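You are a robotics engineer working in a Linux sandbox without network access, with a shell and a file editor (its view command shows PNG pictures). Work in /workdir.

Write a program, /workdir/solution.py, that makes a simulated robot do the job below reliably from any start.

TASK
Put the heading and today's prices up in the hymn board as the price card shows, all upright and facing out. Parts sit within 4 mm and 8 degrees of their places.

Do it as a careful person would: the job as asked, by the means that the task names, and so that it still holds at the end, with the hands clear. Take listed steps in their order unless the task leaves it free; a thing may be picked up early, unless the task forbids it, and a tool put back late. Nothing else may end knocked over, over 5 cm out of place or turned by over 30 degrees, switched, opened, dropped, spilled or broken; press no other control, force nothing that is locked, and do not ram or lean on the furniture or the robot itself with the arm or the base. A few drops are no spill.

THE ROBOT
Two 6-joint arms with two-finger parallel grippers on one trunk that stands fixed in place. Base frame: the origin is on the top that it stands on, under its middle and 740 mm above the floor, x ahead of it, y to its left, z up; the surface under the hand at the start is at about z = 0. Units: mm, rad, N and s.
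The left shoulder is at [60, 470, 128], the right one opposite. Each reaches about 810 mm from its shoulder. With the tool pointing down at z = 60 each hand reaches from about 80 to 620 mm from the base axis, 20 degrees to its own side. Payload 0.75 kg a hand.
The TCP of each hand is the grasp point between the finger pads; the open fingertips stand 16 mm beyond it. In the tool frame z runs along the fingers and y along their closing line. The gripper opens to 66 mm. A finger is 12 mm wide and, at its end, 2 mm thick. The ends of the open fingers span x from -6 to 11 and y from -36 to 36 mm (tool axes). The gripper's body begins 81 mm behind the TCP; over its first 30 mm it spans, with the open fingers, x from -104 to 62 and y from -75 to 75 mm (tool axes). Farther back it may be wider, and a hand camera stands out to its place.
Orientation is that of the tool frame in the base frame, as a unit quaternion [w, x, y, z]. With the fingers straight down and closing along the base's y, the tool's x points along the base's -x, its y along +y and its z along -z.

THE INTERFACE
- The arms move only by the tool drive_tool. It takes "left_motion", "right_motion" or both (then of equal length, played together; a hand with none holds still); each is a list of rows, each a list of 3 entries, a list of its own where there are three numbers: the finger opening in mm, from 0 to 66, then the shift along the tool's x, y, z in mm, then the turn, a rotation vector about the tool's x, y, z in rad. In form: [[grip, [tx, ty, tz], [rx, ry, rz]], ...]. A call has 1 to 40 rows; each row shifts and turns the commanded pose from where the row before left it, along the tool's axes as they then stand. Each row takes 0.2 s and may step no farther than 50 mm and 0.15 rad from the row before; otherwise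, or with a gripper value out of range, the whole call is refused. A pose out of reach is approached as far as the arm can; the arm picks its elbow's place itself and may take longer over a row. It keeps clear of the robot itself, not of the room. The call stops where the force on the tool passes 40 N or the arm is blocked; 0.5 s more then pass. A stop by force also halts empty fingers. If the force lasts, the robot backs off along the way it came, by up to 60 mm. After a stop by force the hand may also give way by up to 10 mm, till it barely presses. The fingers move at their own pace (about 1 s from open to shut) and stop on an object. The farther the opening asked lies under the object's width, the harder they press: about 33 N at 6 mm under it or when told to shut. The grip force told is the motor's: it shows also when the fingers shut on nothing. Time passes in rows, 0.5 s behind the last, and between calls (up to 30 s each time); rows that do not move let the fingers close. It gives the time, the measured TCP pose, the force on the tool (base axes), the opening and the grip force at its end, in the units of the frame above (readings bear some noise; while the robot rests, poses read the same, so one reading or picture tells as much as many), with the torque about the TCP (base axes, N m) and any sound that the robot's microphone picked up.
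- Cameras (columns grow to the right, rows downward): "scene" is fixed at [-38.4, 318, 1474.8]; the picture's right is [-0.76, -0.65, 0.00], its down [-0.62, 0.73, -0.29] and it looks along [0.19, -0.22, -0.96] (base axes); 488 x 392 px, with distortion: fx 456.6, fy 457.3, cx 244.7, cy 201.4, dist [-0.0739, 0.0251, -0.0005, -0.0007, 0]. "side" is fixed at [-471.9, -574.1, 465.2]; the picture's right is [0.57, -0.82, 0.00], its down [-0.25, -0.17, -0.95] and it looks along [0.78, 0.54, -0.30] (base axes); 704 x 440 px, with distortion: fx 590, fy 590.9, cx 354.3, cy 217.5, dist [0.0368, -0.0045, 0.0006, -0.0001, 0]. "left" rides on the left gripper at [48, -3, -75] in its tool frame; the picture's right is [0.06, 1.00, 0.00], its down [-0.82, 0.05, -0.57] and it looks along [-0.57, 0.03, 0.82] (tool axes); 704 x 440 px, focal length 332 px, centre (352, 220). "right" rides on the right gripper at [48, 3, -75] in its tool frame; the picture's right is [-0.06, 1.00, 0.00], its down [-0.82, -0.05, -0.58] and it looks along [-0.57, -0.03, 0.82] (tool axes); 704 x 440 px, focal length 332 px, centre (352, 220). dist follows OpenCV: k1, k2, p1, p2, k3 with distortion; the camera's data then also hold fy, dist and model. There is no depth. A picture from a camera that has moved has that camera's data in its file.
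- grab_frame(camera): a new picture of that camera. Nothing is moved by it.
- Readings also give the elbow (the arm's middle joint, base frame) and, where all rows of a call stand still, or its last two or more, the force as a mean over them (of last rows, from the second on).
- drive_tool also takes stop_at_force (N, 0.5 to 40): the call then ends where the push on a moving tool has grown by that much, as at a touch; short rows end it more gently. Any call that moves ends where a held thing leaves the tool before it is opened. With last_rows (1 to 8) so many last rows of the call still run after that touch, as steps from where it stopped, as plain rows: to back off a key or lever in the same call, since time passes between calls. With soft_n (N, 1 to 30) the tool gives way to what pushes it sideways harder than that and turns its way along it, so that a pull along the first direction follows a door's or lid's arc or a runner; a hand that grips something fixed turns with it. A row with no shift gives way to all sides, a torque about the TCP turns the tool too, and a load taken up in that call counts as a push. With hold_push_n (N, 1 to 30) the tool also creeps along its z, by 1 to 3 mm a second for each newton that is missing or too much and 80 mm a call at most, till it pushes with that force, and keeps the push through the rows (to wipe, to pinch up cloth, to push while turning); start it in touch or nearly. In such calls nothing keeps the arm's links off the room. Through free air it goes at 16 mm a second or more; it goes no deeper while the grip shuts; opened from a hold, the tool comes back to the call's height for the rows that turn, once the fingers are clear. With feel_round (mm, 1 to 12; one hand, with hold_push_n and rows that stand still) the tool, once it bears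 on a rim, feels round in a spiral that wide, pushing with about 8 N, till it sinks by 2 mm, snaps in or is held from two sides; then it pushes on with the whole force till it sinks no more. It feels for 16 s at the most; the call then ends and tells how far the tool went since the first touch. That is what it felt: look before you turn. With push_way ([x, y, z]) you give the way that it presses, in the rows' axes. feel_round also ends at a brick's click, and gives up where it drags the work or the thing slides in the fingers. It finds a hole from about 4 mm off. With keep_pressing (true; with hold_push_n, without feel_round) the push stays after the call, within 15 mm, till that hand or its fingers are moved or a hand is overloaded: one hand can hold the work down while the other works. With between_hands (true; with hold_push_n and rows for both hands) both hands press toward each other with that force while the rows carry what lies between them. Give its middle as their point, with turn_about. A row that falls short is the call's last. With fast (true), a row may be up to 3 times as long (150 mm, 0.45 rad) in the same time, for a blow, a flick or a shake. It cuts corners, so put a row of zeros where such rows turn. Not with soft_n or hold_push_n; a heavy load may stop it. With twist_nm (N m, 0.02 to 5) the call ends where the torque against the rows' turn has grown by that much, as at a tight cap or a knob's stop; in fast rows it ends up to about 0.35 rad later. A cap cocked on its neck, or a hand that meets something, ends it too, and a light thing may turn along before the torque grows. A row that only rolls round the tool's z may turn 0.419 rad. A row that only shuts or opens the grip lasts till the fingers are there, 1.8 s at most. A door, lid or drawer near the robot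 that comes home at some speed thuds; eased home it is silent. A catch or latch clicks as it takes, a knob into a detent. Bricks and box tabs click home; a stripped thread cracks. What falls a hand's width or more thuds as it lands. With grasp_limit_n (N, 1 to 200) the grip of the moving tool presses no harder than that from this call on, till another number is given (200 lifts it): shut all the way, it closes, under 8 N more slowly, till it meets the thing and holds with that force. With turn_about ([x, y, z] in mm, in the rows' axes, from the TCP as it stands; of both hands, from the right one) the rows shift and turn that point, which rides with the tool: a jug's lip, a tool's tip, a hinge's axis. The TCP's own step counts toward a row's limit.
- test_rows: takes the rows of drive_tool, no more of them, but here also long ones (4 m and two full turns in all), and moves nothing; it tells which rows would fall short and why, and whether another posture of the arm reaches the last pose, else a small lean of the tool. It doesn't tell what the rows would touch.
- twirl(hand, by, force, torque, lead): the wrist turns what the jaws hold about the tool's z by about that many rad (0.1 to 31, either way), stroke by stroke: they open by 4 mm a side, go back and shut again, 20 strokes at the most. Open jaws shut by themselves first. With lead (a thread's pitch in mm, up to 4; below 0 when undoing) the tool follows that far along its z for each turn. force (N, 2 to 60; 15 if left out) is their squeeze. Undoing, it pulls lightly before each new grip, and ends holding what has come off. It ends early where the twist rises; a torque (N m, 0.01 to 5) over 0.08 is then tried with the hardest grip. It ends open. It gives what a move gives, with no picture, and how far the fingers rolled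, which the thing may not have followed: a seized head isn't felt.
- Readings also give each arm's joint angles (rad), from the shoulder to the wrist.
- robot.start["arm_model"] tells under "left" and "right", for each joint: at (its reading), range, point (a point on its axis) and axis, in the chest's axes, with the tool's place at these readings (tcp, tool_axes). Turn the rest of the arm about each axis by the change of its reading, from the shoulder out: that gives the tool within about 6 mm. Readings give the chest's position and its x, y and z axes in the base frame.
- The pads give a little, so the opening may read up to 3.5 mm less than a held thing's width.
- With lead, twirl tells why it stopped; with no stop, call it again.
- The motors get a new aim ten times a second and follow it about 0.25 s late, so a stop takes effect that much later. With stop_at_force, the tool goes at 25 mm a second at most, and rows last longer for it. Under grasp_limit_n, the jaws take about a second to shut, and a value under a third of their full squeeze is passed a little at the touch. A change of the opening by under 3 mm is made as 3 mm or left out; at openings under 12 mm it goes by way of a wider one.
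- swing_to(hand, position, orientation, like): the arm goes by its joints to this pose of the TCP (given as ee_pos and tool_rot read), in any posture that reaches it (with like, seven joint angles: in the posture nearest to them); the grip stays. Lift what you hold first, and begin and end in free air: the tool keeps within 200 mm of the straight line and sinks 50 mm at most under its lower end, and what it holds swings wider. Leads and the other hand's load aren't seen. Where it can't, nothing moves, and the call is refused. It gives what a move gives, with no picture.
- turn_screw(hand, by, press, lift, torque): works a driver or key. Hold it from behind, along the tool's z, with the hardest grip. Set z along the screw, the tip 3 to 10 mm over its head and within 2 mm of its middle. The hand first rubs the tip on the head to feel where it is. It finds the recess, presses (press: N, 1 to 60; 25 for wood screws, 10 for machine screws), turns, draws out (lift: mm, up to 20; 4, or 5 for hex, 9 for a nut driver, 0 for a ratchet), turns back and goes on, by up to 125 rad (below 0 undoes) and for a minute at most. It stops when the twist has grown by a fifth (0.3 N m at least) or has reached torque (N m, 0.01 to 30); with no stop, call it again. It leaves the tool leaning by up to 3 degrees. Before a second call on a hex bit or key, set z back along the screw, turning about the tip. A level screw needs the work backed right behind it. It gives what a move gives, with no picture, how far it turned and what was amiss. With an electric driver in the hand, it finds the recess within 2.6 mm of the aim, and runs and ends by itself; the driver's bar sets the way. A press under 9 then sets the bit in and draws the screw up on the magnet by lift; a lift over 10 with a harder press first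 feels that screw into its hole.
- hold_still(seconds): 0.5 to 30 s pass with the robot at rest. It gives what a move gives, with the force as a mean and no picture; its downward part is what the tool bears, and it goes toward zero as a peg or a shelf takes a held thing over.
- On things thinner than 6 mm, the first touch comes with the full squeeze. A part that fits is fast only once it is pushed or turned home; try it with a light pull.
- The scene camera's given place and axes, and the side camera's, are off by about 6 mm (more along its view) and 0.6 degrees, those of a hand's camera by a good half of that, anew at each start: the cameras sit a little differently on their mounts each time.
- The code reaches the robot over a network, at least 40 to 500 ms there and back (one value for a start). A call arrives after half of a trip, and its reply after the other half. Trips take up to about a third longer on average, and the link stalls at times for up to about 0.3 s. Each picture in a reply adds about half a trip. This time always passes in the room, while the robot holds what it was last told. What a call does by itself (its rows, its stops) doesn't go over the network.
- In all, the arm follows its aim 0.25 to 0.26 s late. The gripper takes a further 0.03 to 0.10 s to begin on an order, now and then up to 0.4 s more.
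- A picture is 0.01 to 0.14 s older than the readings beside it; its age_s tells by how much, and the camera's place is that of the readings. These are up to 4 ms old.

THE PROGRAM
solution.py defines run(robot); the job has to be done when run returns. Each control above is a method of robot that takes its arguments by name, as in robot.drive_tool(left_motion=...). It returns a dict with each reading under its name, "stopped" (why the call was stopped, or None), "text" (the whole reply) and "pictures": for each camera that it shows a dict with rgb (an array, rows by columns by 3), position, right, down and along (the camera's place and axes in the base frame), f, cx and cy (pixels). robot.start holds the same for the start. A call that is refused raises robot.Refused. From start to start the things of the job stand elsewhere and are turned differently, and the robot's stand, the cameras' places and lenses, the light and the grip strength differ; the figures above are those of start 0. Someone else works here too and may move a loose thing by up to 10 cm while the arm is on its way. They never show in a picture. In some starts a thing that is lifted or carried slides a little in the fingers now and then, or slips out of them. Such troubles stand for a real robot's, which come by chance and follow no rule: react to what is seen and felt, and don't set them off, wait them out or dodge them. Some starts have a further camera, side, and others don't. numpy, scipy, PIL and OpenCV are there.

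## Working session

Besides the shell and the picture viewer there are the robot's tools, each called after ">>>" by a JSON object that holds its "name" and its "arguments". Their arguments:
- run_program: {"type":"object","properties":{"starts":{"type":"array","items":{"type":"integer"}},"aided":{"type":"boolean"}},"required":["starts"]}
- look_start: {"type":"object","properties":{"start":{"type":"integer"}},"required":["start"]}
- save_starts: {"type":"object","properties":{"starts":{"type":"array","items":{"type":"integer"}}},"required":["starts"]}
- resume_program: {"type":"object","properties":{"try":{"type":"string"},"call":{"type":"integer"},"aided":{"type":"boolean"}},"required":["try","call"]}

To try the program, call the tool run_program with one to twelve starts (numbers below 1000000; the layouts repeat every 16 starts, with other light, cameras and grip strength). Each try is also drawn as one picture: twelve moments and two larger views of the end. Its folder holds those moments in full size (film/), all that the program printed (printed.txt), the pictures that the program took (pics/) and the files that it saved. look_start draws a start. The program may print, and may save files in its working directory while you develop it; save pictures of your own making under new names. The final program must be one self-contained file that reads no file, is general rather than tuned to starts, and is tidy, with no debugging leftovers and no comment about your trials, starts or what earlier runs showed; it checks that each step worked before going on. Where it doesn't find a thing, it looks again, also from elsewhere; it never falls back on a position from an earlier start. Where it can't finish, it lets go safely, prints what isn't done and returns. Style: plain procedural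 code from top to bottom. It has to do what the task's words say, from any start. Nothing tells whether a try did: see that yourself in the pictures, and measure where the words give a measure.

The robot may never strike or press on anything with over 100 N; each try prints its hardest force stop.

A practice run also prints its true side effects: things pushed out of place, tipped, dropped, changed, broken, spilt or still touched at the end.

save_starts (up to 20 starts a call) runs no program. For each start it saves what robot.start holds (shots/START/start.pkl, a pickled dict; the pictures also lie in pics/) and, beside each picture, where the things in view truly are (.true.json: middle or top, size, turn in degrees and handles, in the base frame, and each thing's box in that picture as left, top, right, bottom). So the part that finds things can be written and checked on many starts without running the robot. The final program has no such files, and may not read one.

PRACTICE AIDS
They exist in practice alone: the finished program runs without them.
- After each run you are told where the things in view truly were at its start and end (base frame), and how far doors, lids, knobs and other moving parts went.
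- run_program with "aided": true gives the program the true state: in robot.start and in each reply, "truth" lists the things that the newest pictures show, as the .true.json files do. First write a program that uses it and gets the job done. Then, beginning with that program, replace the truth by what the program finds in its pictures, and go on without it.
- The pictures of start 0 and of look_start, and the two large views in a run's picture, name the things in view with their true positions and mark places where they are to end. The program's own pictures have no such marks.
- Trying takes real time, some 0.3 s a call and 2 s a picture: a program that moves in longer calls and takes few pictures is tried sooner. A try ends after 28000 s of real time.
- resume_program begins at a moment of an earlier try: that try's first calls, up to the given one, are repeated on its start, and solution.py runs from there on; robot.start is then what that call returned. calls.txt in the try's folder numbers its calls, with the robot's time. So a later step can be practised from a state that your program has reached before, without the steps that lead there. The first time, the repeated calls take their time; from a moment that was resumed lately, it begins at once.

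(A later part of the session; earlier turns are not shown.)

```bash
cd /workdir && cat src/3_vision.py
```

```text
# ---------------------------------------------------------------- pictures and edges

def camera_pose(picture):
    return pose_from(picture["position"], np.c_[picture["right"], picture["down"], picture["along"]])


def project(picture, camera, points):
    """Pixels of points, with NaN for those behind the camera."""
    local = apply(inv(camera), points)
    flat = local[..., :2] / np.where(local[..., 2:] > 10, local[..., 2:], np.nan)
    if "dist" in picture:
        k1, k2, p1, p2, k3 = picture["dist"]
        x, y = flat[..., 0], flat[..., 1]
        r2 = x * x + y * y
        radial = 1 + r2 * (k1 + r2 * (k2 + r2 * k3))
        flat = np.stack([x * radial + 2 * p1 * x * y + p2 * (r2 + 2 * x * x),
                         y * radial + p1 * (r2 + 2 * y * y) + 2 * p2 * x * y], -1)
    return flat * [picture["f"], picture.get("fy", picture["f"])] + [picture["cx"] - 0.5, picture["cy"] - 0.5]


def rays_through(picture, camera, pixels):
    flat = (pixels - [picture["cx"] - 0.5, picture["cy"] - 0.5]) / picture["f"]
    return np.c_[flat, np.ones(len(flat))] @ camera[:3, :3].T


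def sample(image, pixels, outside=0.0):
    pixels = np.nan_to_num(pixels, nan=-9.0)
    return map_coordinates(image, [pixels[..., 1], pixels[..., 0]], order=1, cval=outside)


def blur(image, sigma):
    return cv2.GaussianBlur(np.asarray(image, np.float32), (0, 0), sigma)


def finger_corners(opening):
    return [(FINGER_OUTLINE + [0, opening / 2, 0]) * [1, s, 1] for s in (-1, 1)]


def free_area(arm, picture):
    """1 where a hand camera's picture isn't covered by the fingers."""
    height, width = picture["rgb"].shape[:2]
    covered = np.zeros((height, width), np.uint8)
    for border, corners in zip((0, width), finger_corners(arm.opening)):
        outer, heel, top, low, inner = project(picture, arm.eye, corners)
        shoulder = heel + (outer - heel) * 35 / (outer - heel)[1]
        foot = low + (inner - low) * (height - low[1]) / (inner - low)[1]
        outline = [top, heel, shoulder, (border, shoulder[1]), (border, height), foot, low]
        cv2.fillPoly(covered, [np.int32(outline)], 1)
    return 1.0 - cv2.dilate(covered, np.ones((11, 11)))


def new_shot(arm, picture):
    """A hand camera's picture, with its red part brought to an even brightness."""
    red = picture["rgb"][..., 0].astype(float)
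    red = blur(220 * (red / max(60, np.percentile(red, 92))) ** 1.5, 0.7)
    return SimpleNamespace(picture=picture, red=red, free=free_area(arm, picture), joints=arm.joints.copy())


def take_shot(job, arm):
    return new_shot(arm, job.robot.grab_frame(camera=arm.hand)["pictures"][arm.hand])


def masked(shot, camera, points):
    """The shot without what lies within these points' outline."""
    pixels = project(shot.picture, camera, points)
    outline = cv2.convexHull(np.int32(np.rint(pixels[np.isfinite(pixels[:, 0])])))
    return SimpleNamespace(**{**vars(shot), "free": cv2.fillConvexPoly(shot.free.copy(), outline, 0)})


def silhouette(body, eye, weight):
    """The edges of a dark solid that form its outline as seen from a point."""
    facing = body.planes @ np.r_[eye, 1] > 0
    middle = body.points.mean(0)
    return [line(body.points[a], body.points[b], middle - body.points[a], True, weight)
            for a, b, one, other in body.edges if facing[one] != facing[other]]


def edge_points(picture, camera, lines):
    """Points along the lines, with their pixels and the normals towards the dark side."""
    lines = np.array(lines)
    along = lines[:, 3:6] - lines[:, :3]
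    length = np.linalg.norm(along, axis=1)
    counts = np.where(length < 4.5, 1, np.maximum(3, length // 3.5)).astype(int)
    which = np.repeat(np.arange(len(lines)), counts)
    part = np.concatenate([(np.arange(count) + 0.5) / count for count in counts])
    points = lines[which, :3] + along[which] * part[:, None]
    pixels = project(picture, camera, points)
    tangent = project(picture, camera, points + 1e-3 * along[which]) - pixels
    normals = tangent[:, ::-1] * [-1, 1] / (np.linalg.norm(tangent, axis=1)[:, None] + 1e-12)
    darker = project(picture, camera, points + 1e-3 * lines[which, 6:9]) - pixels
    normals *= np.sign((darker * normals).sum(1))[:, None]
    return SimpleNamespace(points=points, pixels=pixels, normals=normals,
                           signed=lines[which, 9] > 0, weight=lines[which, 10])


def only(edges, keep):
    return SimpleNamespace(**{name: values[keep] for name, values in vars(edges).items()})


def visible_edges(shot, camera, lines, light, dark):
    """The edge points that show in a shot: not hidden, and with no dark solid beside them."""
    edges = edge_points(shot.picture, camera, lines)
    eye = camera[:3, 3]
    beside = [edges.pixels + reach * edges.normals for reach in (-4, 4)]
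    edges = only(edges, (sample(shot.free, beside[0]) > 0.9) & (sample(shot.free, beside[1]) > 0.9))
    rays = edges.points - eye
    keep = first_hit(light + dark, eye, rays) > 1 - 0.3 / np.linalg.norm(rays, axis=1)
    for reach in (2.5, 6):
        rays = rays_through(shot.picture, camera, edges.pixels - reach * edges.normals)
        keep &= first_hit(dark, eye, rays) >= first_hit(light, eye, rays)
    return only(edges, keep)


def edge_offsets(image, edges, reach):
    """How far along its normal each edge point's edge lies in the image, and whether one was found."""
    steps = np.arange(-reach - 1, reach + 1.01, 0.5)
    profile = sample(image, edges.pixels[:, None] + edges.normals[:, None] * steps[:, None], np.nan)
    fall = profile[:, :-2] - profile[:, 2:]
    fall = np.nan_to_num(np.where(edges.signed[:, None], fall, np.abs(fall)))
    peaks = fall * (fall == maximum_filter(fall, (1, 3)))
    best = (peaks * np.exp(-0.6 * (steps[1:-1] / reach) ** 2))[:, 1:-1].argmax(1) + 1
    rows = np.arange(len(best))
    before, peak, after = fall[rows, best - 1], fall[rows, best], fall[rows, best + 1]
    offsets = steps[1:-1][best] + 0.25 * np.clip((after - before) / (2 * peak - before - after + 1e-6), -1, 1)
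    least = np.where(edges.signed, np.clip(0.15 * np.nan_to_num(profile).max(1), 2, 5), 3)
    return offsets, peaks[rows, best] > least


def edge_rates(picture, camera, edges):
    """How the edge points move along their normals as the camera shifts and turns."""
    local = apply(inv(camera), edges.points)
    slope = picture["f"] * np.c_[edges.normals, -(edges.normals * local[:, :2]).sum(1) / local[:, 2]] / local[:, 2:]
    return np.c_[-slope, np.cross(slope, local)]


def fit_edges(shot, camera_at, edges_at, covariance, change, reaches):
    """Fit a state's change, whose prior has this covariance, to the edges in a shot."""
    prior = np.linalg.inv(covariance)
    for reach in reaches:
        camera = camera_at(change)
        edges = edges_at(camera)
        offsets, found = edge_offsets(shot.red, edges, reach)
        found &= edges.signed | (reach < 6)
        if found.sum() < 6:
            return SimpleNamespace(change=change, covariance=covariance, share=0.0, count=0, surprise=0.0)
        motion = np.array([difference(camera, camera_at(change + 1e-4 * unit)) for unit in np.eye(len(change))]).T / 1e-4
        rates = edge_rates(shot.picture, camera, edges) @ motion
        step = np.zeros(len(change))
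        for _ in range(6):
            miss = offsets - rates @ step
            weight = found * edges.weight / (1 + (miss / max(0.7, reach / 4)) ** 2) / max(1, reach / 3) ** 2
            information = prior + rates.T @ (rates * weight[:, None])
            step = np.linalg.solve(information, rates.T @ (weight * offsets) - prior @ change)
        change = change + step
    good = found & (np.abs(offsets - rates @ step) < 1.5)
    lit = np.clip(sample(shot.red, edges.pixels - 2.5 * edges.normals) / 50, 0.4, 1)
    return SimpleNamespace(change=change, covariance=np.linalg.inv(information), count=good.sum(),
                           share=edges.weight @ good / (edges.weight @ np.maximum(edges.signed * lit, good) + 1e-6),
                           surprise=np.sqrt(change @ prior @ change))


def darkening(image, sigma):
    """The image's slope towards the dark, as two pictures."""
    smooth = blur(np.log(image + 20), sigma)
    return [-cv2.Sobel(smooth, cv2.CV_32F, *order) * sigma / 3 for order in ((1, 0), (0, 1))]


def edge_match(slopes, pixels, normals):
    """How well each of several sets of pixels lies on edges with these normals."""
    height, width = slopes[0].shape
    inside = (pixels > 0).all(-1) & (pixels < [width - 1, height - 1]).all(-1)
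    columns, rows = np.moveaxis(np.where(inside[..., None], pixels + 0.5, 0).astype(int), -1, 0)
    fall = slopes[0][rows, columns] * normals[:, 0] + slopes[1][rows, columns] * normals[:, 1]
    return (np.clip(fall, -0.1, 0.5) * inside).sum(-1)


def calibrate_camera(arm, shots):
    """Find how a hand's camera sits on its mount from the open fingers' outline."""
    picture = shots[0].picture
    shot = SimpleNamespace(picture=picture, red=np.mean([each.red for each in shots], 0))
    lines = []
    for s, (outer, heel, top, low, inner) in zip((-1, 1), finger_corners(arm.opening)):
        lines += [line(heel + 0.1 * (outer - heel), heel + 0.7 * (outer - heel), [-1, 0, -1]),
                  line(top + 0.15 * (low - top), top + 0.85 * (low - top), [0, s, 0], weight=2.0),
                  line(low + 0.1 * (inner - low), low + 0.9 * (inner - low), [0, s, 0])]
    edges = edge_points(picture, arm.lens, lines)
    shifts = grid(np.arange(-9, 9, 0.5), np.arange(-9, 9, 0.5), np.arange(-16, 16, 1.0))
    match = edge_match(darkening(shot.red, 1.5), project(picture, arm.lens, edges.points - shifts[:, None]), edges.normals)
    fit = fit_edges(shot, lambda shift: pose(shift) @ arm.lens, lambda camera: edge_points(picture, camera, lines),
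                    25 * np.eye(3), shifts[match.argmax()], (4, 3, 2))
    if fit.share > 0.7:
        arm.eye = pose(fit.change) @ arm.lens
    return fit.share > 0.7


# ---------------------------------------------------------------- following things with a hand's camera

def eye_pose(arm, state):
    """The camera on the tool. The fingers' outline leaves a small turn about the fingertips open."""
    return pose([0, 0, 12], state[6:9]) @ pose([0, 0, -12]) @ arm.eye


def camera_in(thing, arm, shot, state):
    tool = forward(arm, shot.joints + state[:6])
    return inv(thing_pose(thing, state)) @ tool @ eye_pose(arm, state)


def thing_edges(thing, arm, shot, camera):
    dark = plates_in(thing)
    weight = 0.1 if thing.name == "hymn board" else 0.6
    lines = list(thing.lines) + [each for body in dark for each in silhouette(body, camera[:3, 3], weight)]
    if arm.held:
        dark.append(moved(PLATES[arm.held], camera @ inv(arm.eye) @ arm.in_hand))
    return visible_edges(shot, camera, lines, thing.solids, dark)


def likely_cameras(thing, arm, shot, camera, span):
    """Camera poses that bring the thing's edges onto the picture's, for it lying up to span mm off."""
    edges = thing_edges(thing, arm, shot, camera)
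    edges = only(edges, np.flatnonzero(edges.signed)[::max(1, edges.signed.sum() // 200)])
    if len(edges.points) < 10:
        return []
    middle = edges.points.mean(0)
    steps = np.arange(-span, span, np.linalg.norm(middle - camera[:3, 3]) / 110)
    shifts = grid(steps, steps, [0])
    yaws = np.radians(np.arange(-12, 12.1, 2))
    slopes = [slope * shot.free for slope in darkening(shot.red, 2.0)]
    turns = [pose(middle, [0, 0, yaw]) @ pose(-middle) for yaw in yaws]
    match = np.array([edge_match(slopes, project(shot.picture, camera, apply(turn, edges.points) + shifts[:, None]),
                                 edges.normals) for turn in turns])
    cube = match.reshape(len(yaws), len(steps), len(steps))
    peaks = np.flatnonzero(cube == maximum_filter(cube, 5))
    best = peaks[np.argsort(-match.ravel()[peaks])[:6]]
    return [inv(pose(shifts[k % len(shifts)]) @ turns[k // len(shifts)]) @ camera for k in best]


def track(thing, arm, shot, span=0):
    """Update the filter from a shot of a thing; with a span, search that far for it first."""
    index = np.r_[:9, thing.index]
    covariance = arm.covariance[np.ix_(index, index)]

    def camera_at(change):
        state = arm.state.copy()
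        state[index] += change
        return camera_in(thing, arm, shot, state)

    def fit_from(change, reaches):
        return fit_edges(shot, camera_at, lambda camera: thing_edges(thing, arm, shot, camera), covariance, change, reaches)

    fits = [fit_from(np.zeros(12), (12, 8, 5, 3, 2))]
    if span:
        camera = camera_at(np.zeros(12))
        motion = np.array([difference(camera, camera_at(1e-4 * unit)) for unit in np.eye(12)]).T / 1e-4
        gain = covariance @ motion.T @ np.linalg.inv(motion @ covariance @ motion.T + np.diag([0.01] * 3 + [1e-7] * 3))
        fits += [fit_from(gain @ difference(camera, other), (18, 13, 9, 5, 3, 2))
                 for other in likely_cameras(thing, arm, shot, camera, span)]
    fits = [fit for fit in fits if fit.share > 0.7 and fit.count > 25 and fit.surprise < 6 + fit.count / 200]
    if not fits:
        return False
    fit = max(fits, key=lambda fit: fit.count * fit.share ** 3)
    spread = arm.covariance[:, index] @ np.linalg.inv(covariance)
    arm.state += spread @ fit.change
    arm.covariance += spread @ (fit.covariance - covariance) @ spread.T
    arm.seen.add(thing.name)
    return True


def find_plate(lines, shot, camera, expected, hidden_by):
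    """The pose of a plate with this writing that lies near the expected pose, in the same plane, or None."""
    def edges_at(seen_from):
        return visible_edges(shot, seen_from, lines, [moved(body, seen_from @ inv(camera)) for body in hidden_by], [])

    def plate_at(change):
        return expected @ pose(middle + change[:3], change[3:]) @ pose(-middle)

    edges = edge_points(shot.picture, inv(expected) @ camera, lines[::1 + len(lines) // 150])
    middle = edges.points.mean(0)
    slopes = [slope * shot.free for slope in darkening(shot.red, 1.2)]
    steps, turns = np.arange(-24, 24.1, 1.5), np.radians(np.arange(-21, 21.1, 3))
    shifts = grid(steps, [0], steps)
    match = np.array([edge_match(slopes, project(shot.picture, inv(expected) @ camera,
                                                 (edges.points - middle) @ rot([0, turn, 0]).T + middle + shifts[:, None]),
                                 edges.normals) for turn in turns])
    cube = match.reshape(len(turns), len(steps), len(steps))
    peaks = np.flatnonzero(cube == maximum_filter(cube, 3))
    starts = [np.r_[shifts[k % len(shifts)], 0, turns[k // len(shifts)], 0] for k in peaks[np.argsort(-match.ravel()[peaks])[:4]]]
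    fits = [fit_edges(shot, lambda change: inv(plate_at(change)) @ camera, edges_at,
                      np.diag([10, 0.1, 10, 0.002, 0.1, 0.002]) ** 2, start, (3, 2, 2)) for start in [np.zeros(6)] + starts]
    fit = max(fits, key=lambda fit: fit.count * fit.share ** 2)
    return plate_at(fit.change) if fit.share > 0.7 and fit.count > 12 else None


# ---------------------------------------------------------------- finding things with the scene camera

def ring(half_u, half_v, z, centre_v=0):
    return np.r_[grid([-half_u, half_u], np.linspace(-half_v, half_v, 14) + centre_v, [z]),
                 grid(np.linspace(-half_u, half_u, 14), [centre_v - half_v, centre_v + half_v], [z])]


def scene_pattern(thing):
    """Triples of a feature's name, points that have it and points that lack it."""
    if thing.name == "price card":
        margin = np.r_[grid([-195, -180, 180, 195], np.arange(20, 290, 30)), grid(np.arange(-160, 161, 40), [292])]
        panel = np.r_[grid([-160, 160], np.arange(27, 210, 30)), grid(np.arange(-140, 141, 35), [21, 82, 142, 202])]
        around = np.r_[grid([-225, 225], np.arange(20, 290, 30)), grid(np.arange(-200, 201, 40), [-20])]
        return [("white", on_card(*margin.T), on_card(*np.r_[panel, around].T))]
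    marks, gaps = [], []
    for slot in thing.slots:
        half = PLATE_SIZE[slot.kind][0] / 2 - 5
        across = np.linspace(-half, half, int(half / 8) + 2)
        marks.append(apply(slot.frame, grid(across, [0], [32, 56] if slot.filled else [SLOT_DEPTH])))
        gaps.append(apply(slot.frame, grid(across, [-11, 11, 20, 30], [SLOT_DEPTH])))
    marks, gaps = np.concatenate(marks), np.concatenate(gaps)
    if thing.name == "hymn board":
        treads = np.concatenate([grid(np.linspace(-138, 138, 12), [v + 4, v + 28], [z])
                                 for v, z in zip(TREAD_FRONT, TREAD_Z)])
        return [("dark", marks, gaps), ("brown", treads, ring(170, 105, 0))]
    half_u, half_v = thing.solids[0].points.max(0)[:2]
    return [("dark", marks, np.r_[gaps, ring(half_u, half_v, 18), ring(half_u + 15, half_v + 15, 0)])]


def scene_features(job, picture):
    """Pictures of how dark, brown and white the scene is beside the table, with the arms left out."""
    camera = camera_pose(picture)
    rgb = blur(picture["rgb"], 0.7) + 1
    table = project(picture, camera, grid(np.arange(50, 600, 20), np.arange(-450, 451, 20), [0]))
    colours = np.array([sample(rgb[..., k], table) for k in range(3)]).T
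    rgb /= np.median(colours[colours[:, 0] >= np.percentile(colours[:, 0], 60)], 0)
    features = {"dark": np.clip(1.6 * (0.8 - rgb[..., 0]), 0, 1),
                "brown": np.clip((0.96 - rgb[..., 1] / rgb[..., 0]) / 0.12, 0, 1) * (rgb[..., 0] > 0.3),
                "white": np.clip((rgb[..., 2] / rgb[..., 0] - 1.1) / 0.4, 0, 1) * np.clip(5 * rgb[..., 0] - 3, 0, 1)}
    covered = np.zeros(rgb.shape[:2], np.uint8)
    for arm in job.arms:
        tool, _, points = links(arm, arm.joints)
        chain = np.r_[points, [apply(tool, [0, 0, -60])]]
        for a, b in zip(chain, chain[1:]):
            ends = np.int32(project(picture, camera, [a, b]))
            cv2.line(covered, tuple(ends[0]), tuple(ends[1]), 1, int(90 * picture["f"] / np.linalg.norm(a - camera[:3, 3])))
    return {name: np.where(covered, np.nan, image).astype(np.float32) for name, image in features.items()}


def scan(thing, picture, features, middle, xs, ys, yaws):
    """The best match of a thing's pattern over a grid of places, and that place."""
    camera = camera_pose(picture)
    pitch, margin = xs[1] - xs[0], int(300 / (xs[1] - xs[0]))
    plane = grid(*[values[0] + pitch * np.arange(-margin, len(values) + margin) for values in (xs, ys)])
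    eye = apply(inv(pose([*middle[:2], 0], [0, 0, middle[2]])), camera[:3, 3])
    layers, scores = {}, np.zeros((len(yaws), len(xs), len(ys)), np.float32)
    for name, marks, gaps in scene_pattern(thing):
        gaps = gaps[first_hit(plates_in(thing) + thing.solids[4:], eye, gaps - eye) > 0.999]
        for points, sign in ((marks, 1), (gaps, -1)):
            for z in set(points[:, 2]):
                if (name, z) not in layers:
                    seen = sample(features[name], project(picture, camera, np.c_[plane, np.full(len(plane), z)]), np.nan)
                    layers[name, z] = np.nan_to_num(seen, nan=0.2).reshape(len(xs) + 2 * margin, -1)
            for score, yaw in zip(scores, yaws):
                cells = np.rint(apply(pose(turn=[0, 0, yaw]), points)[:, :2] / pitch).astype(int) + margin
                total = sum(layers[name, z][i:i + len(xs), j:j + len(ys)] for (i, j), z in zip(cells, points[:, 2]))
                score += total * (sign / len(points))
    k, i, j = np.unravel_index(scores.argmax(), scores.shape)
    return scores.max() / len(scene_pattern(thing)), np.array([xs[i], ys[j], yaws[k]])


def scan_near(thing, picture, features, place, shift, pitch, turn, step):
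    near = np.arange(-shift, shift + 0.1, pitch)
    return scan(thing, picture, features, place, place[0] + near, place[1] + near,
                place[2] + np.radians(np.arange(-turn, turn + 0.1, step)))


def find_in_scene(thing, picture, features):
    """A thing's place in the scene picture, or None unless that beats the place where it stood."""
    if thing.scene_place is None:
        side = {"slat rack": 1, "number rack": -1}.get(thing.name, 0)
        xs, ys = np.arange(40, 720, 5.0), np.arange(-600 if side < 1 else -50, 600 if side > -1 else 50, 5.0)
        _, place = scan(thing, picture, features, [300, 300 * side, -np.pi / 2], xs, ys, np.radians(np.arange(-150, -29, 4)))
        least = 0.2
    else:
        _, place = scan_near(thing, picture, features, thing.scene_place, 120, 5, 32, 4)
        least = max(0.15, scan_near(thing, picture, features, thing.scene_place, 7.5, 2.5, 3, 1.5)[0]) + 0.15
    score, place = scan_near(thing, picture, features, place, 15, 2.5, 6, 1)
    return place if score > least else None


def look_round(job):
    """Put what the scene camera shows at a new place into the filters. Tells which things those are."""
    picture = job.robot.grab_frame(camera="scene")["pictures"]["scene"]
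    features, news = scene_features(job, picture), []
    for thing in job.things:
        place = find_in_scene(thing, picture, features)
        if place is None:
            continue
        thing.scene_place = place
        news.append(thing.name)
        for arm in job.arms:
            arm.seen.discard(thing.name)
            arm.state[thing.index] = place
            arm.covariance[thing.index, :] = arm.covariance[:, thing.index] = 0
            arm.covariance[thing.index, thing.index] = [18.0 ** 2, 18.0 ** 2, 0.05 ** 2]
    return news


def new_job(robot):
    job = SimpleNamespace(robot=robot, arms=[new_arm(robot.start, "left"), new_arm(robot.start, "right")])
    job.board = board_model(9)
    job.slats = rack_model("slat rack", 12, (200, 230), [("slat", 0, v) for v in (-100, -50, 0, 50)] + [("heading", 0, 100)])
    job.tiles = rack_model("number rack", 15, (190, 160), [("tile", u, v) for v in (-60, 0, 60) for u in (-60, 0, 60)])
    job.card = card_model(18)
    job.things = [job.board, job.slats, job.tiles, job.card]
    job.fixed = [solid(grid([-900, 900], [-900, 900], [-100, 0])), solid(grid([-52, 52], [-52, 52], [0, 65])),
                 solid(np.r_[grid([-40, 40], [-36, 36], [65, 100]), grid([-240, -175], [-30, 30], [700])])]
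    job.fixed += [solid(grid([-20, 140], arm.points[0, 1] + [-80, 80], [0, 20])) for arm in job.arms]
    job.fixed += [solid(grid([10, 110], arm.points[0, 1] + [-50, 50], [0, 160])) for arm in job.arms]
    return job
```

```bash
cd /workdir && cat src/4_reading.py src/5_survey.py
```

```text
# ---------------------------------------------------------------- reading the card and the plates

def writing(shot, camera, points, hidden_by=()):
    """The light writing on a dark face, given as a grid of points: its picture and its outline. None where it doesn't show."""
    pixels = project(shot.picture, camera, points)
    eye = camera[:3, 3]
    covered = first_hit(hidden_by, eye, points.reshape(-1, 3) - eye).reshape(points.shape[:2]) < 1
    if (sample(shot.free, pixels) < 0.9).mean() + covered.mean() > 0.04:
        return None
    grey = np.where(covered, 0, sample(blur(shot.picture["rgb"].mean(2), 0.6), pixels))
    dark, light = np.percentile(grey, [35, 98])
    ink = np.clip((grey - dark) / max(light - dark, 12) * 1.6 - 0.3, 0, 1)
    _, labels, stats, _ = cv2.connectedComponentsWithStats(np.uint8(ink > 0.4))
    strokes = np.uint8(np.isin(labels, 1 + np.flatnonzero(stats[1:, cv2.CC_STAT_HEIGHT] > 0.15 * len(ink))))
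    if strokes.mean() < 0.02:
        return None
    lines = []
    for contour in cv2.findContours(strokes, cv2.RETR_LIST, cv2.CHAIN_APPROX_NONE)[0]:
        corners = points[contour[::5, 0, 1], contour[::5, 0, 0]]
        lines += [line(a, b, np.cross([0, 1, 0], b - a), weight=0.3) for a, b in zip(corners, corners[1:])]
    left, top, width, height = cv2.boundingRect(strokes)
    return SimpleNamespace(ink=ink[top:top + height, left:left + width], lines=lines)


def face_writing(rack, slot, arm, shot):
    half, top = {"tile": (17, 62), "slat": (58.5, 58), "heading": (78, 54)}[slot.kind]
    points = np.stack(np.broadcast_arrays(np.arange(-half, half, 0.5), -THICKNESS / 2, np.arange(top, 16, -0.5)[:, None]), -1)
    to_plate = inv(slot.frame)
    return writing(shot, to_plate @ camera_in(rack, arm, shot, arm.state), points,
                   [moved(body, to_plate) for body in plates_in(rack, slot)])


def cell_writing(card, row, column, arm, shot):
    (left, right), (low, high) = CARD_COLUMNS[column], CARD_ROWS[row]
    points = on_card(np.arange(left + 4, right - 4, 0.5), np.arange(high - 3, low + 3, -0.5)[:, None])
    return writing(shot, camera_in(card, arm, shot, arm.state), points)


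def unlikeness(one, other, width):
    """How much two writings differ, with their columns free to stretch a little."""
    columns = []
    for ink in (one.ink, other.ink):
        image = blur(cv2.resize(np.float32(ink), (width, 20), interpolation=cv2.INTER_AREA), 1.0)
        columns.append((image - image.mean()).T / image.std())
    cost = ((columns[0][:, None] - columns[1][None]) ** 2).mean(2)
    total = np.full((width + 1, width + 1), np.inf)
    total[0, 0] = 0
    for i in range(width):
        for j in range(max(0, i - width // 12), min(width, i + width // 12 + 1)):
            total[i + 1, j + 1] = cost[i, j] + min(total[i, j], total[i, j + 1] + 0.2, total[i + 1, j] + 0.2)
    return total[-1, -1] / width


# ---------------------------------------------------------------- looking round

def hand_turn(azimuth, tilt):
    """A hand pointing down, its camera on the front side of a thing or turned from there, leaning back by tilt."""
    down = pose_from([0, 0, 0], np.c_[[0, -1, 0], [-1, 0, 0], [0, 0, -1]])
    return pose(turn=[0, 0, np.radians(azimuth)]) @ down @ pose(turn=[0, -np.radians(tilt), 0])


def view_pose(arm, frame, azimuth, elevation, distance):
    """The tool's pose at which its camera sees a frame's origin above the fingertips."""
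    aim = arm.lens[:3, 3] + distance * np.array([-np.sin(np.radians(17)), 0, np.cos(np.radians(17))])
    return frame @ hand_turn(azimuth, 73 - elevation) @ pose(-aim)


PARKING = [((15, 235, 290), 80), ((20, 700, 330), -80), ((15, 235, 290), 80)]


def park(job, arm, place=PARKING[0][0], azimuth=PARKING[0][1]):
    target = pose(np.multiply(place, [1, arm.side, 1])) @ hand_turn(90 + arm.side * azimuth, 12)
    if not any(travel(job, arm, target, margin) for margin in (25, 14, 7)):
        raise Trouble(f"the {arm.hand} arm has no clear way back")


def find_things(job):
    """Clear the scene camera's view and find all things in it."""
    for arm in job.arms:
        swing(job, arm, joints_for(arm, pose([0, 0, 35]) @ arm.read, arm.joints)[0])
    look_round(job)
    for place, azimuth in PARKING:
        for arm in job.arms:
            park(job, arm, place, azimuth)
        for thing in job.things:
            thing.scene_place = None
        look_round(job)
        missing = [thing.name for thing in job.things if thing.scene_place is None]
        if not missing:
            return
    raise Trouble("the scene camera doesn't show the " + " or the ".join(missing))


def look_from(job, arm, frame, views, margin=25):
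    """A shot from the first of these views of a frame that the arm can go to."""
    room, points = obstacles(job, arm), carried_points(arm)
    for view in views:
        target = view_pose(arm, frame, *view)
        if clearance(room, points, target) > margin and travel(job, arm, target, margin):
            return take_shot(job, arm)
    raise NoView(f"the {arm.hand} arm has no way to a good view")


def learn_arm(job, arm):
    """Calibrate an arm and its camera on the board."""
    frame = thing_pose(job.board, arm.state) @ pose([-arm.side * 70, -20, 90])
    shots = []
    for azimuth, elevations in ((90, (58, 50, 42)), (55, (55, 48, 40)), (75, (42, 35)), (105, (50, 42)), (35, (55, 45))):
        with suppress(NoView):
            shots.append(look_from(job, arm, frame, grid([-arm.side * azimuth], elevations, [300, 270, 240, 330])))
        if len(shots) >= 3 and calibrate_camera(arm, shots):
            break
    else:
        raise Trouble(f"the {arm.hand} camera doesn't show the fingers")
    if job.board.name in look_round(job):
        raise Trouble("the board has been moved")
    if sum(track(job.board, arm, shot, 60) for shot in shots) < 2:
        raise Trouble(f"the {arm.hand} camera doesn't show the board")


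FACE_VIEWS = sorted(grid([0, -20, 20, -40, 40, -55, 55], [52, 60, 68, 75], [210, 260]).tolist(),
                    key=lambda view: view[2] / np.cos(np.radians(view[0])) / np.cos(np.radians(view[1])))
WATCH_VIEWS = sorted(grid([25, 35, 45, 55, 65], [25, 35, 45, 55], [300, 340]).tolist(),
                     key=lambda view: view[2] ** 2 / np.cos(np.radians(view[0])) / np.cos(np.radians(view[1])))
CARD_VIEWS = grid([0, 20, -20, 40, -40], [50, 60, 40, 68], [280, 320, 240])


def locate(job, arm, thing, shot):
    """Follow a thing in a shot, with a search round its place where that is needed."""
    if thing.name not in arm.seen:
        found = thing.name not in look_round(job) and track(thing, arm, shot, 60)
    else:
        found = track(thing, arm, shot) or (thing.name not in look_round(job) and track(thing, arm, shot, 20))
    if not found:
        raise Trouble(f"the {thing.name} isn't where it was")


def sight(job, arm, thing):
    """Look at a thing from afar, unless the arm's camera has seen it where it stands."""
    if thing.name not in arm.seen:
        frame = thing_pose(thing, arm.state) @ pose([0, 0, 90 if thing is job.board else 40])
        views = grid(-arm.side * np.array([60, 30, 90, 0]), [55, 65, 45], [290, 250, 210])
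        locate(job, arm, thing, look_from(job, arm, frame, views))


def read_rack(job, arm, rack):
    """Look at the faces of the plates in a rack, row by row from the back."""
    for slot in sorted(rack.slots, key=lambda slot: (-slot.frame[1, 3], abs(slot.frame[0, 3]))):
        for attempt in range(4):
            if slot.writing is not None:
                break
            frame = thing_pose(rack, arm.state) @ slot.frame @ pose([0, 0, 38])
            shot = look_from(job, arm, frame, FACE_VIEWS[attempt * 4:])
            locate(job, arm, rack, shot)
            for other in rack.slots:
                if other.writing is None and other.frame[1, 3] == slot.frame[1, 3]:
                    other.writing = face_writing(rack, other, arm, shot)


def read_card(job, arm):
    """Note with each of the board's price slots what the card shows for it."""
    for row, (low, high) in enumerate(CARD_ROWS):
        slots = job.board.slots[3 * row:3 * row + 3]
        for attempt in range(4):
            frame = thing_pose(job.card, arm.state) @ pose(on_card(-15, (low + high) / 2 + 20))
            shot = look_from(job, arm, frame, CARD_VIEWS[attempt * 4:])
            locate(job, arm, job.card, shot)
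            for column, slot in enumerate(slots):
                slot.writing = cell_writing(job.card, row, column, arm, shot)
            if all(slot.writing is not None for slot in slots):
                break
        else:
            raise Trouble("the price card can't be read")


def match_plates(job, rack, kind):
    """Pairs of a plate in the rack and its slot in the board, from the lowest row up."""
    sources = [slot for slot in rack.slots if slot.kind == kind and slot.writing is not None]
    slots = [slot for slot in job.board.slots if slot.kind == kind]
    width, limit = (96, 0.85) if kind == "slat" else (18, 0.4)
    cost = np.array([[unlikeness(slot.writing, source.writing, width) for source in sources] for slot in slots])
    return [(sources[j], slots[i]) for i, j in zip(*linear_sum_assignment(cost)) if cost[i, j] < limit]
```

```bash
cd /workdir && cat src/6_task.py dev.py rep.py mk.sh
```

```text
# ---------------------------------------------------------------- taking and placing plates

def slot_pose(arm, thing, slot, up=0.0):
    return thing_pose(thing, arm.state) @ slot.frame @ pose([0, 0, up])


def over_slot(arm, thing, slot, up, along=0.0, back=0.0, tipped=False):
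    """A plate's pose with its lower corner on the camera's side so far from the end of a slot's mouth."""
    corner = np.array([-arm.side * PLATE_SIZE[slot.kind][0] / 2, 0, 0])
    tip = -arm.side * tipped * np.radians(TIP[slot.kind])
    return slot_pose(arm, thing, slot, SLOT_DEPTH) @ pose(corner + [-arm.side * along, back, up], [0, tip, 0]) @ pose(-corner)


def grasp_of(arm, kind, tilt):
    """The tool's pose on a plate that it holds by the top edge."""
    return pose([0, 0, PLATE_SIZE[kind][1] - (18 if kind == "heading" else 12)]) @ hand_turn(-arm.side * 90, tilt)


def choose_grasp(job, arm, rack, source, slot):
    """The grasp whose lean leaves room and keeps the elbow bent, both at the rack and at the board."""
    room, points = obstacles(job, arm, source), hand_points(AJAR)
    plates = [slot_pose(arm, rack, source, up) for up in (-2, 35, 70)]
    plates += [slot_pose(arm, job.board, slot, up) for up in (-2, 40)]
    plates += [over_slot(arm, job.board, slot, up, tipped=True) for up in (-8, 18)]
    best, most = None, -np.inf
    for tilt in range(-15, 50, 5):
        grasp = grasp_of(arm, source.kind, tilt)
        postures = [joints_for(arm, plate @ grasp) for plate in plates]
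        space = min(clearance(room, points, plate @ grasp) for plate in plates)
        stretch = max(0, 1.0 - min(joints[2] for joints, _ in postures))
        worth = min(space, 9) + min(space, 14) / 4 - 15 * stretch - abs(tilt - 3) / 15
        if space > 2 and all(reached for _, reached in postures) and worth > most:
            best, most = grasp, worth
    if best is None:
        raise Trouble("it is out of reach")
    return best


def settle(job, arm, target, points, tolerance):
    """Close in on a pose till these points of the tool are near enough to their places."""
    for _ in range(6):
        glide(job, arm, [target])
        miss = (apply(tool_pose(arm), points) - apply(target, points)) * [1, 1, 0.4]
        if np.linalg.norm(miss, axis=1).max() < tolerance:
            break


def pick(job, arm, rack, source, slot):
    """Take a plate out of the rack, held so that it can go into a slot of the board."""
    look_round(job)
    sight(job, arm, job.board)
    sight(job, arm, rack)
    grasp = choose_grasp(job, arm, rack, source, slot)
    if not travel(job, arm, slot_pose(arm, rack, source, 62) @ grasp):
        raise Trouble("there is no way to it")
    if not track(rack, arm, take_shot(job, arm)):
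        frame = slot_pose(arm, rack, source, 30)
        locate(job, arm, rack, look_from(job, arm, frame, grid([0, -30, 30, -60, 60], [60, 70], [220, 260])))
        if not travel(job, arm, slot_pose(arm, rack, source, 62) @ grasp):
            raise Trouble("there is no way to it")
    set_grip(job, arm, AJAR)
    glide(job, arm, [slot_pose(arm, rack, source, 35) @ grasp])
    settle(job, arm, slot_pose(arm, rack, source) @ grasp, np.zeros((1, 3)), 1.0)
    track(rack, arm, take_shot(job, arm))
    set_grip(job, arm, 0)
    if not 1.5 < arm.opening < 9:
        set_grip(job, arm, AJAR)
        glide(job, arm, [pose([0, 0, 45]) @ tool_pose(arm)])
        raise Trouble("the fingers didn't get it")
    shift = difference(grasp, inv(slot_pose(arm, rack, source)) @ tool_pose(arm))
    arm.held, arm.in_hand = source.kind, inv(grasp @ pose(shift[:3] * [1, 0, 1], shift[3:] * [0, 1, 0]))
    source.filled = False
    glide(job, arm, [pose([0, 0, up]) @ tool_pose(arm) for up in (18, 40)], 5, False)


def lower_corners(arm):
    half = PLATE_SIZE[arm.held][0] / 2
    return apply(arm.in_hand, [[-arm.side * half, 0, 0], [arm.side * half, 0, 0]])


def tool_in_board(job, arm):
    return inv(thing_pose(job.board, arm.state)) @ tool_pose(arm)


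def watch_slot(job, watcher, slot):
    """Set the free hand's camera on a slot of the board."""
    sight(job, watcher, job.board)
    views = [(-watcher.side * azimuth, elevation, distance) for azimuth, elevation, distance in WATCH_VIEWS]
    locate(job, watcher, job.board, look_from(job, watcher, slot_pose(watcher, job.board, slot, 55), views))


def watch_plate(job, arm, slot, expected):
    """Where the other hand's camera sees the plate for a slot, in the board's frame."""
    watcher = other_arm(job, arm)
    shot = take_shot(job, watcher)
    camera = camera_in(job.board, watcher, shot, watcher.state)
    for part in hand_parts(arm.opening):
        shot = masked(shot, camera, apply(tool_in_board(job, arm), part))
    track(job.board, watcher, masked(shot, camera, apply(expected, PLATES[slot.kind].points)))
    plate = find_plate(slot.face.lines, shot, camera_in(job.board, watcher, shot, watcher.state), expected,
                       job.board.solids + plates_in(job.board, slot))
    if plate is None:
        raise Trouble("the other hand's camera doesn't show it")
    return plate


def watch_held(job, arm, slot):
    """Find where the held plate is, and so how it lies in the fingers."""
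    plate = watch_plate(job, arm, slot, tool_in_board(job, arm) @ arm.in_hand)
    arm.in_hand = inv(tool_in_board(job, arm)) @ plate
    return plate


def is_seated(slot, plate):
    off = difference(slot.frame, plate)
    return abs(off[0]) < 3.5 and abs(off[2]) < 3 and abs(off[4]) < np.radians(3.5)


def insert(job, arm, slot, back):
    """Dip a corner of the held plate into a slot, draw it to the slot's end, right it and press it home."""
    def over(*where):
        return over_slot(arm, job.board, slot, *where) @ inv(arm.in_hand)

    if not travel(job, arm, over(32, 0, -8)):
        raise Trouble("there is no way to its slot")
    locate(job, arm, job.board, take_shot(job, arm))
    watch_held(job, arm, slot)
    glide(job, arm, [over(12, -5, back, True)])
    locate(job, arm, job.board, take_shot(job, arm))
    settle(job, arm, over(4, -5, back, True), lower_corners(arm), 0.8)
    glide(job, arm, [over(-7, -5, back, True)], 2, False)
    note('corner', job, arm, slot)
    glide(job, arm, [over(-7, 2, back, True)], 2, False)
    note('end', job, arm, slot)
    glide(job, arm, [over(-8, 2, back)], 2, False)
    note('upright', job, arm, slot)
    glide(job, arm, [over(-SLOT_DEPTH - 3, 0, back)], 2, False)
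    note('down', job, arm, slot)
    glide(job, arm, [over(-SLOT_DEPTH, 0, back)], 3, False)
    if is_seated(slot, watch_held(job, arm, slot)):
        return True
    glide(job, arm, [pose([0, 0, 25]) @ tool_pose(arm)], 3, False)
    return False


def note(*a):
    pass


def let_go(job, arm):
    arm.held = None
    set_grip(job, arm, AJAR)
    glide(job, arm, [pose([0, 0, 45]) @ tool_pose(arm)])
    set_grip(job, arm, WIDE)


def place(job, arm, slot):
    """Stand the held plate in a slot of the board."""
    look_round(job)
    sight(job, arm, job.board)
    watch_slot(job, other_arm(job, arm), slot)
    if not any(insert(job, arm, slot, back) for back in (0, 0, 1.2, -1.2)):
        raise Trouble("it doesn't go into its slot")
    slot.filled = True
    let_go(job, arm)
    print("seated", is_seated(slot, watch_plate(job, arm, slot, slot.frame)), file=_OUT)


def regroup(job, arm):
    """Draw back and look at everything afresh."""
    look_round(job)
    for each in (other_arm(job, arm), arm):
        park(job, each)
        if not each.held:
            set_grip(job, each, WIDE)
        each.seen.clear()
        each.covariance += np.diag(np.r_[np.multiply(JOINT_ERRORS, 0.3), np.zeros(3), np.tile([12, 12, 0.04], 4)] ** 2)
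    look_round(job)


def persist(step, job, arm, *arguments):
    """Do a step, with a fresh look after each failure."""
    for tries_left in (3, 2, 1, 0):
        try:
            return step(job, arm, *arguments)
        except Trouble as trouble:
            if not tries_left or isinstance(trouble, Dropped):
                raise
            print(f"{step.__name__}: {trouble}; looking again")
            regroup(job, arm)


def run(robot):
    job = new_job(robot)
    left, right = job.arms
    find_things(job)
    for arm in job.arms:
        persist(learn_arm, job, arm)
        if arm is left:
            park(job, arm)
    persist(read_card, job, right)
    for arm, rack, kind in ((right, job.tiles, "tile"), (left, job.slats, "slat")):
        persist(read_rack, job, arm, rack)
        pairs = match_plates(job, rack, kind)
        if arm is left:
            pairs.append((rack.slots[-1], job.board.slots[-1]))
        for source, slot in pairs:
            slot.face = source.writing
            try:
                persist(pick, job, arm, rack, source, slot)
                persist(place, job, arm, slot)
            except Dropped as trouble:
                print(trouble)
                regroup(job, arm)
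        for each in job.arms:
            park(job, each)


# ================= development hooks
import pickle as _pickle, time as _time, traceback as _tb
np.set_printoptions(linewidth=200, suppress=True, precision=1)
_LOG = []
_FITS = []
_OUT = open('dev.txt', 'w')
def _p(*a):
    print(*a, file=_OUT, flush=True)
def _snap(job):
    import copy
    return copy.deepcopy({k: v for k, v in vars(job).items() if k != 'robot'})
def _wrap(name, after, before=None):
    inner = globals()[name]
    def outer(*a, **k):
        memo = before(*a, **k) if before else None
        r = inner(*a, **k)
        after(r, memo, *a, **k)
        return r
    globals()[name] = outer
_wrap('fit_edges', lambda r, m, *a, **k: _FITS.append(r))
def _tb4(thing, arm, shot, span=0):
    _FITS.clear()
    return camera_in(thing, arm, shot, arm.state) @ inv(eye_pose(arm, arm.state)), _snap(_JOB[0])
def _taf(r, m, thing, arm, shot, span=0):
    f = max(_FITS, key=lambda e: e.count * e.share ** 3)
    after = camera_in(thing, arm, shot, arm.state) @ inv(eye_pose(arm, arm.state))
    job = _JOB[0]
    ok, enc = cv2.imencode('.png', shot.picture['rgb'])
    _p('  track#%d' % len(_LOG), arm.hand, thing.name, span, r, 'share %.2f n %d sur %.1f' % (f.share, f.count, getattr(f, 'surprise', -1)), 'at', after[:3, 3], 'jump', after[:3, 3] - m[0][:3, 3], np.degrees(turn_of(after[:3, :3] @ m[0][:3, :3].T)))
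    if arm.held: _p('   ', _truth_rel(job, arm))
    _LOG.append(dict(before=m[1], state=arm.state.copy(), thing=[t.name for t in job.things].index(thing.name), arm=int(arm.side < 0), png=enc, picture={k: v for k, v in shot.picture.items() if k != 'rgb'}, joints=shot.joints, opening=getattr(shot, 'opening', arm.opening), ok=r, truth=_TRUTH.get('now')))
_wrap('track', _taf, _tb4)
_wrap('calibrate_camera', lambda r, m, arm, shots: _p('calib', arm.hand, r, arm.eye[:3, 3] - arm.lens[:3, 3], len(shots), '%.2f' % _FITS[-1].share, arm.lens[:3, 3]))
_SC = []
_wrap('scan', lambda r, m, *a: _SC.append(r[0]))
_wrap('find_in_scene', lambda r, m, thing, p, f: (r is not None or _SC[-1] > _SC[-2] + .03) and _p('scene', thing.name, None if r is None else r * [1, 1, 57.3], '%.2f %.2f' % tuple(_SC[-2:]), 'call', _CALLS[0]))
_SEEN = {}
def _watch(T):
    for t in T:
        if t['name'] in ('hymn board', 'number rack', 'slat rack', 'price card'):
            o = _SEEN.get(t['name'], t)
            if np.linalg.norm(np.subtract(o['centre'], t['centre'])) > 8: _p('MOVED', t['name'], o['centre'], o['yaw'], t['centre'], t['yaw'], 'call', _CALLS[0])
            _SEEN[t['name']] = t
_print = print
def print(*a, **k):
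    _print(*a, **k)
    if 'file' not in k: _print('PRINT', *a, file=_OUT, flush=True)
def _daf(r, m, job, arm, path, free=True):
    _p('    drive', arm.hand, len(path), 'miss mm', forward(arm, arm.joints)[:3, 3] - forward(arm, path[-1])[:3, 3], 'mrad', 1000 * (arm.joints - path[-1]), 'way', arm.way.astype(int), 'F', arm.force, 'op', arm.opening, 'call', _CALLS[0])
_wrap('drive', _daf)
_wrap('route', lambda r, m, job, arm, *a, **k: _p('    route', r is not None, '%.1fs' % (_time.process_time() - m)) if r is None or _time.process_time() - m > 1.5 else 0, lambda *a, **k: _time.process_time())
_wrap('choose_grasp', lambda r, m, job, arm, rack, source, slot: _p('== PLATE', source.kind, source.frame[:2, 3], '->', slot.frame[:3, 3], 'tilt %.0f' % np.degrees(np.arccos(-r[2, 2])), 'call', _CALLS[0]))
def _truth_rel(job, arm):
    T = _TRUTH.get('now') or []
    b = [t for t in T if t['name'] == 'hymn board']
    if b: _TRUTH['board'] = b[0]
    b = _TRUTH.get('board')
    if not b or not arm.held: return ''
    B = pose([*b['centre'][:2], 0], [0, 0, np.radians(b['yaw'])])
    est = inv(thing_pose(job.board, arm.state)) @ tool_pose(arm) @ arm.in_hand @ pose([0, 0, PLATE_SIZE[arm.held][1] / 2])
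    c = [(np.linalg.norm(apply(inv(B), t['centre']) - est[:3, 3]), k) for k, t in enumerate(T)]
    d, k = min(c)
    return 'HELD %s true-est %s yaw %.0f tilt %s' % (T[k]['name'], apply(inv(B), T[k]['centre']) - est[:3, 3], T[k]['yaw'] - b['yaw'] - np.degrees(turn_of(est[:3, :3])[2]), T[k].get('tilt')) if d < 25 else 'HELD not seen'
def note(what, job, arm, slot):
    c = apply(inv(slot_pose(arm, job.board, slot)) @ tool_pose(arm), lower_corners(arm)) - [[-arm.side * PLATE_SIZE[arm.held][0] / 2, 0, 12], [arm.side * PLATE_SIZE[arm.held][0] / 2, 0, 12]]
    _p('   NOTE', what, c[0], c[1], 'F', thing_pose(job.board, arm.state)[:3, :3].T @ arm.force)
def _fh4(*a):
    _FITS.clear()
    return _snap(_JOB[0])
def _true_plate(expected, kind):
    T = _TRUTH.get('now') or []
    b = [t for t in T if t['name'] == 'hymn board']
    if b: _TRUTH['board'] = b[0]
    b = _TRUTH.get('board')
    if not b: return ''
    B = pose([*b['centre'][:2], 0], [0, 0, np.radians(b['yaw'])])
    est = apply(expected, [0, 0, PLATE_SIZE[kind][1] / 2])
    d, k = min((np.linalg.norm(apply(inv(B), t['centre']) - est), k) for k, t in enumerate(T))
    return '%s true-est %s tilt %s/%.1f' % (T[k]['name'], apply(inv(B), T[k]['centre']) - est, T[k].get('tilt'), np.degrees(np.arccos(expected[2, 2]))) if d < 30 else 'not seen'
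_KIND = [None]
_wrap('watch_plate', lambda *a: 0, lambda job, arm, slot, e: _KIND.__setitem__(0, slot.kind))
def _fhaf(r, m, lines, shot, camera, expected, others):
    kind = _KIND[0]
    f = max(_FITS, key=lambda e: e.count * e.share ** 2); job = _JOB[0]
    ok, enc = cv2.imencode('.png', shot.picture['rgb'])
    _p('  plate#%d' % len(_LOG), r is not None, 'share %.2f n %d' % (f.share, f.count), f.change[[0, 2]], '%.1f' % np.degrees(f.change[4]), _true_plate(expected if r is None else r, kind))
    _LOG.append(dict(before=m, thing=-1, kind=kind, lines=lines, camera=camera, expected=expected, others=others, found=r, free=cv2.imencode('.png', np.uint8(shot.free))[1], png=enc, picture={k: v for k, v in shot.picture.items() if k != 'rgb'}, truth=_TRUTH.get('now')))
_wrap('find_plate', _fhaf, _fh4)
_CALLS = [0]
_JOB = []
_wrap('new_job', lambda r, m, *a: _JOB.append(r))
_TRUTH = {}
class _Robot:
    def __init__(self, robot):
        self._r = robot; self.start = robot.start; self.Refused = robot.Refused
    def __getattr__(self, name):
        def call(**k):
            _CALLS[0] += 1
            r = getattr(self._r, name)(**k)
            extra = [l for l in r.get('text', '').split('\n') if not l.startswith(('left', 'right', 'time_s', 'chest', 'truth'))]
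            if r.get('stopped') or (extra and name != 'grab_frame'): _p('    !!', name, _CALLS[0], r.get('stopped'), extra)
            t = r.get('truth')
            if t: _TRUTH['now'] = t['things'] if isinstance(t, dict) else t; _watch(_TRUTH['now'])
            return r
        return call
_run = run
def run(robot):
    try:
        _run(_Robot(robot))
    except Exception:
        _p(_tb.format_exc()); print(_tb.format_exc()[-200:])
    _p('cpu', _time.process_time())
    _pickle.dump(_LOG, open('log.pkl', 'wb'))
import sys,re,glob,numpy as np
def num(s): return np.array([float(x) for x in re.findall(r'-?\d+\.?\d*',s)])
for d in sorted(glob.glob('runs/%s*'%sys.argv[1])):
    print('##',d); line=''
    for l in open(d+'/dev.txt'):
        l=l.strip()
        if l.startswith('== PLATE'):
            if line: print(line)
            m=re.match(r'== PLATE (\w+) \[(.*?)\] -> \[(.*?)\] tilt (\d+) call (\d+)',l); line='%s t%s c%s:'%(m[1][:4],m[4],m[5])
        elif l.startswith('plate#'):
            m=re.match(r'plate#(\d+) (\w+) share (\S+) n (\d+) \[(.*?)\] (\S+) (.*)',l)
            e=re.search(r'true-est \[(.*?)\]',l); e=num(e[1]) if e else np.zeros(3)
            c=num(m[5]); line+=' #%s%s(%.0f,%.0f,%.0f°|e%.0f,%.0f)'%(m[1],'' if m[2]=='True' and float(m[3])>.9 else m[2][0]+m[3],c[0],c[1],float(m[6]),e[0],e[2])
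        elif l.startswith('NOTE'):
            w=l.split()[1]; v=num(l)
            if w=='corner': line+=' C[v%.1f z%.0f]'%(v[1],v[2])
            if w=='down': line+=' D[v%.1f z%.0f/%.0f F%.0f]'%(v[1],v[2],v[5],v[8])
        elif l.startswith('seated'):
            if 'False' in l: line+=' NOT SEATED'
        elif l.startswith(('PRINT','MOVED','!!','Traceback','cpu','calib left False','calib right False')) or (l.startswith('track') and ' False ' in l) or (l.startswith('scene') and 'None' not in l and num(l)[-1]>10):
            if line: print(line); line=''
            print('   ',l[:130])
    if line: print(line)
cd /workdir; cat src/[0-9]*.py > solution.py; [ "$1" = final ] || cat dev.py >> solution.py; python -c "import solution"
```

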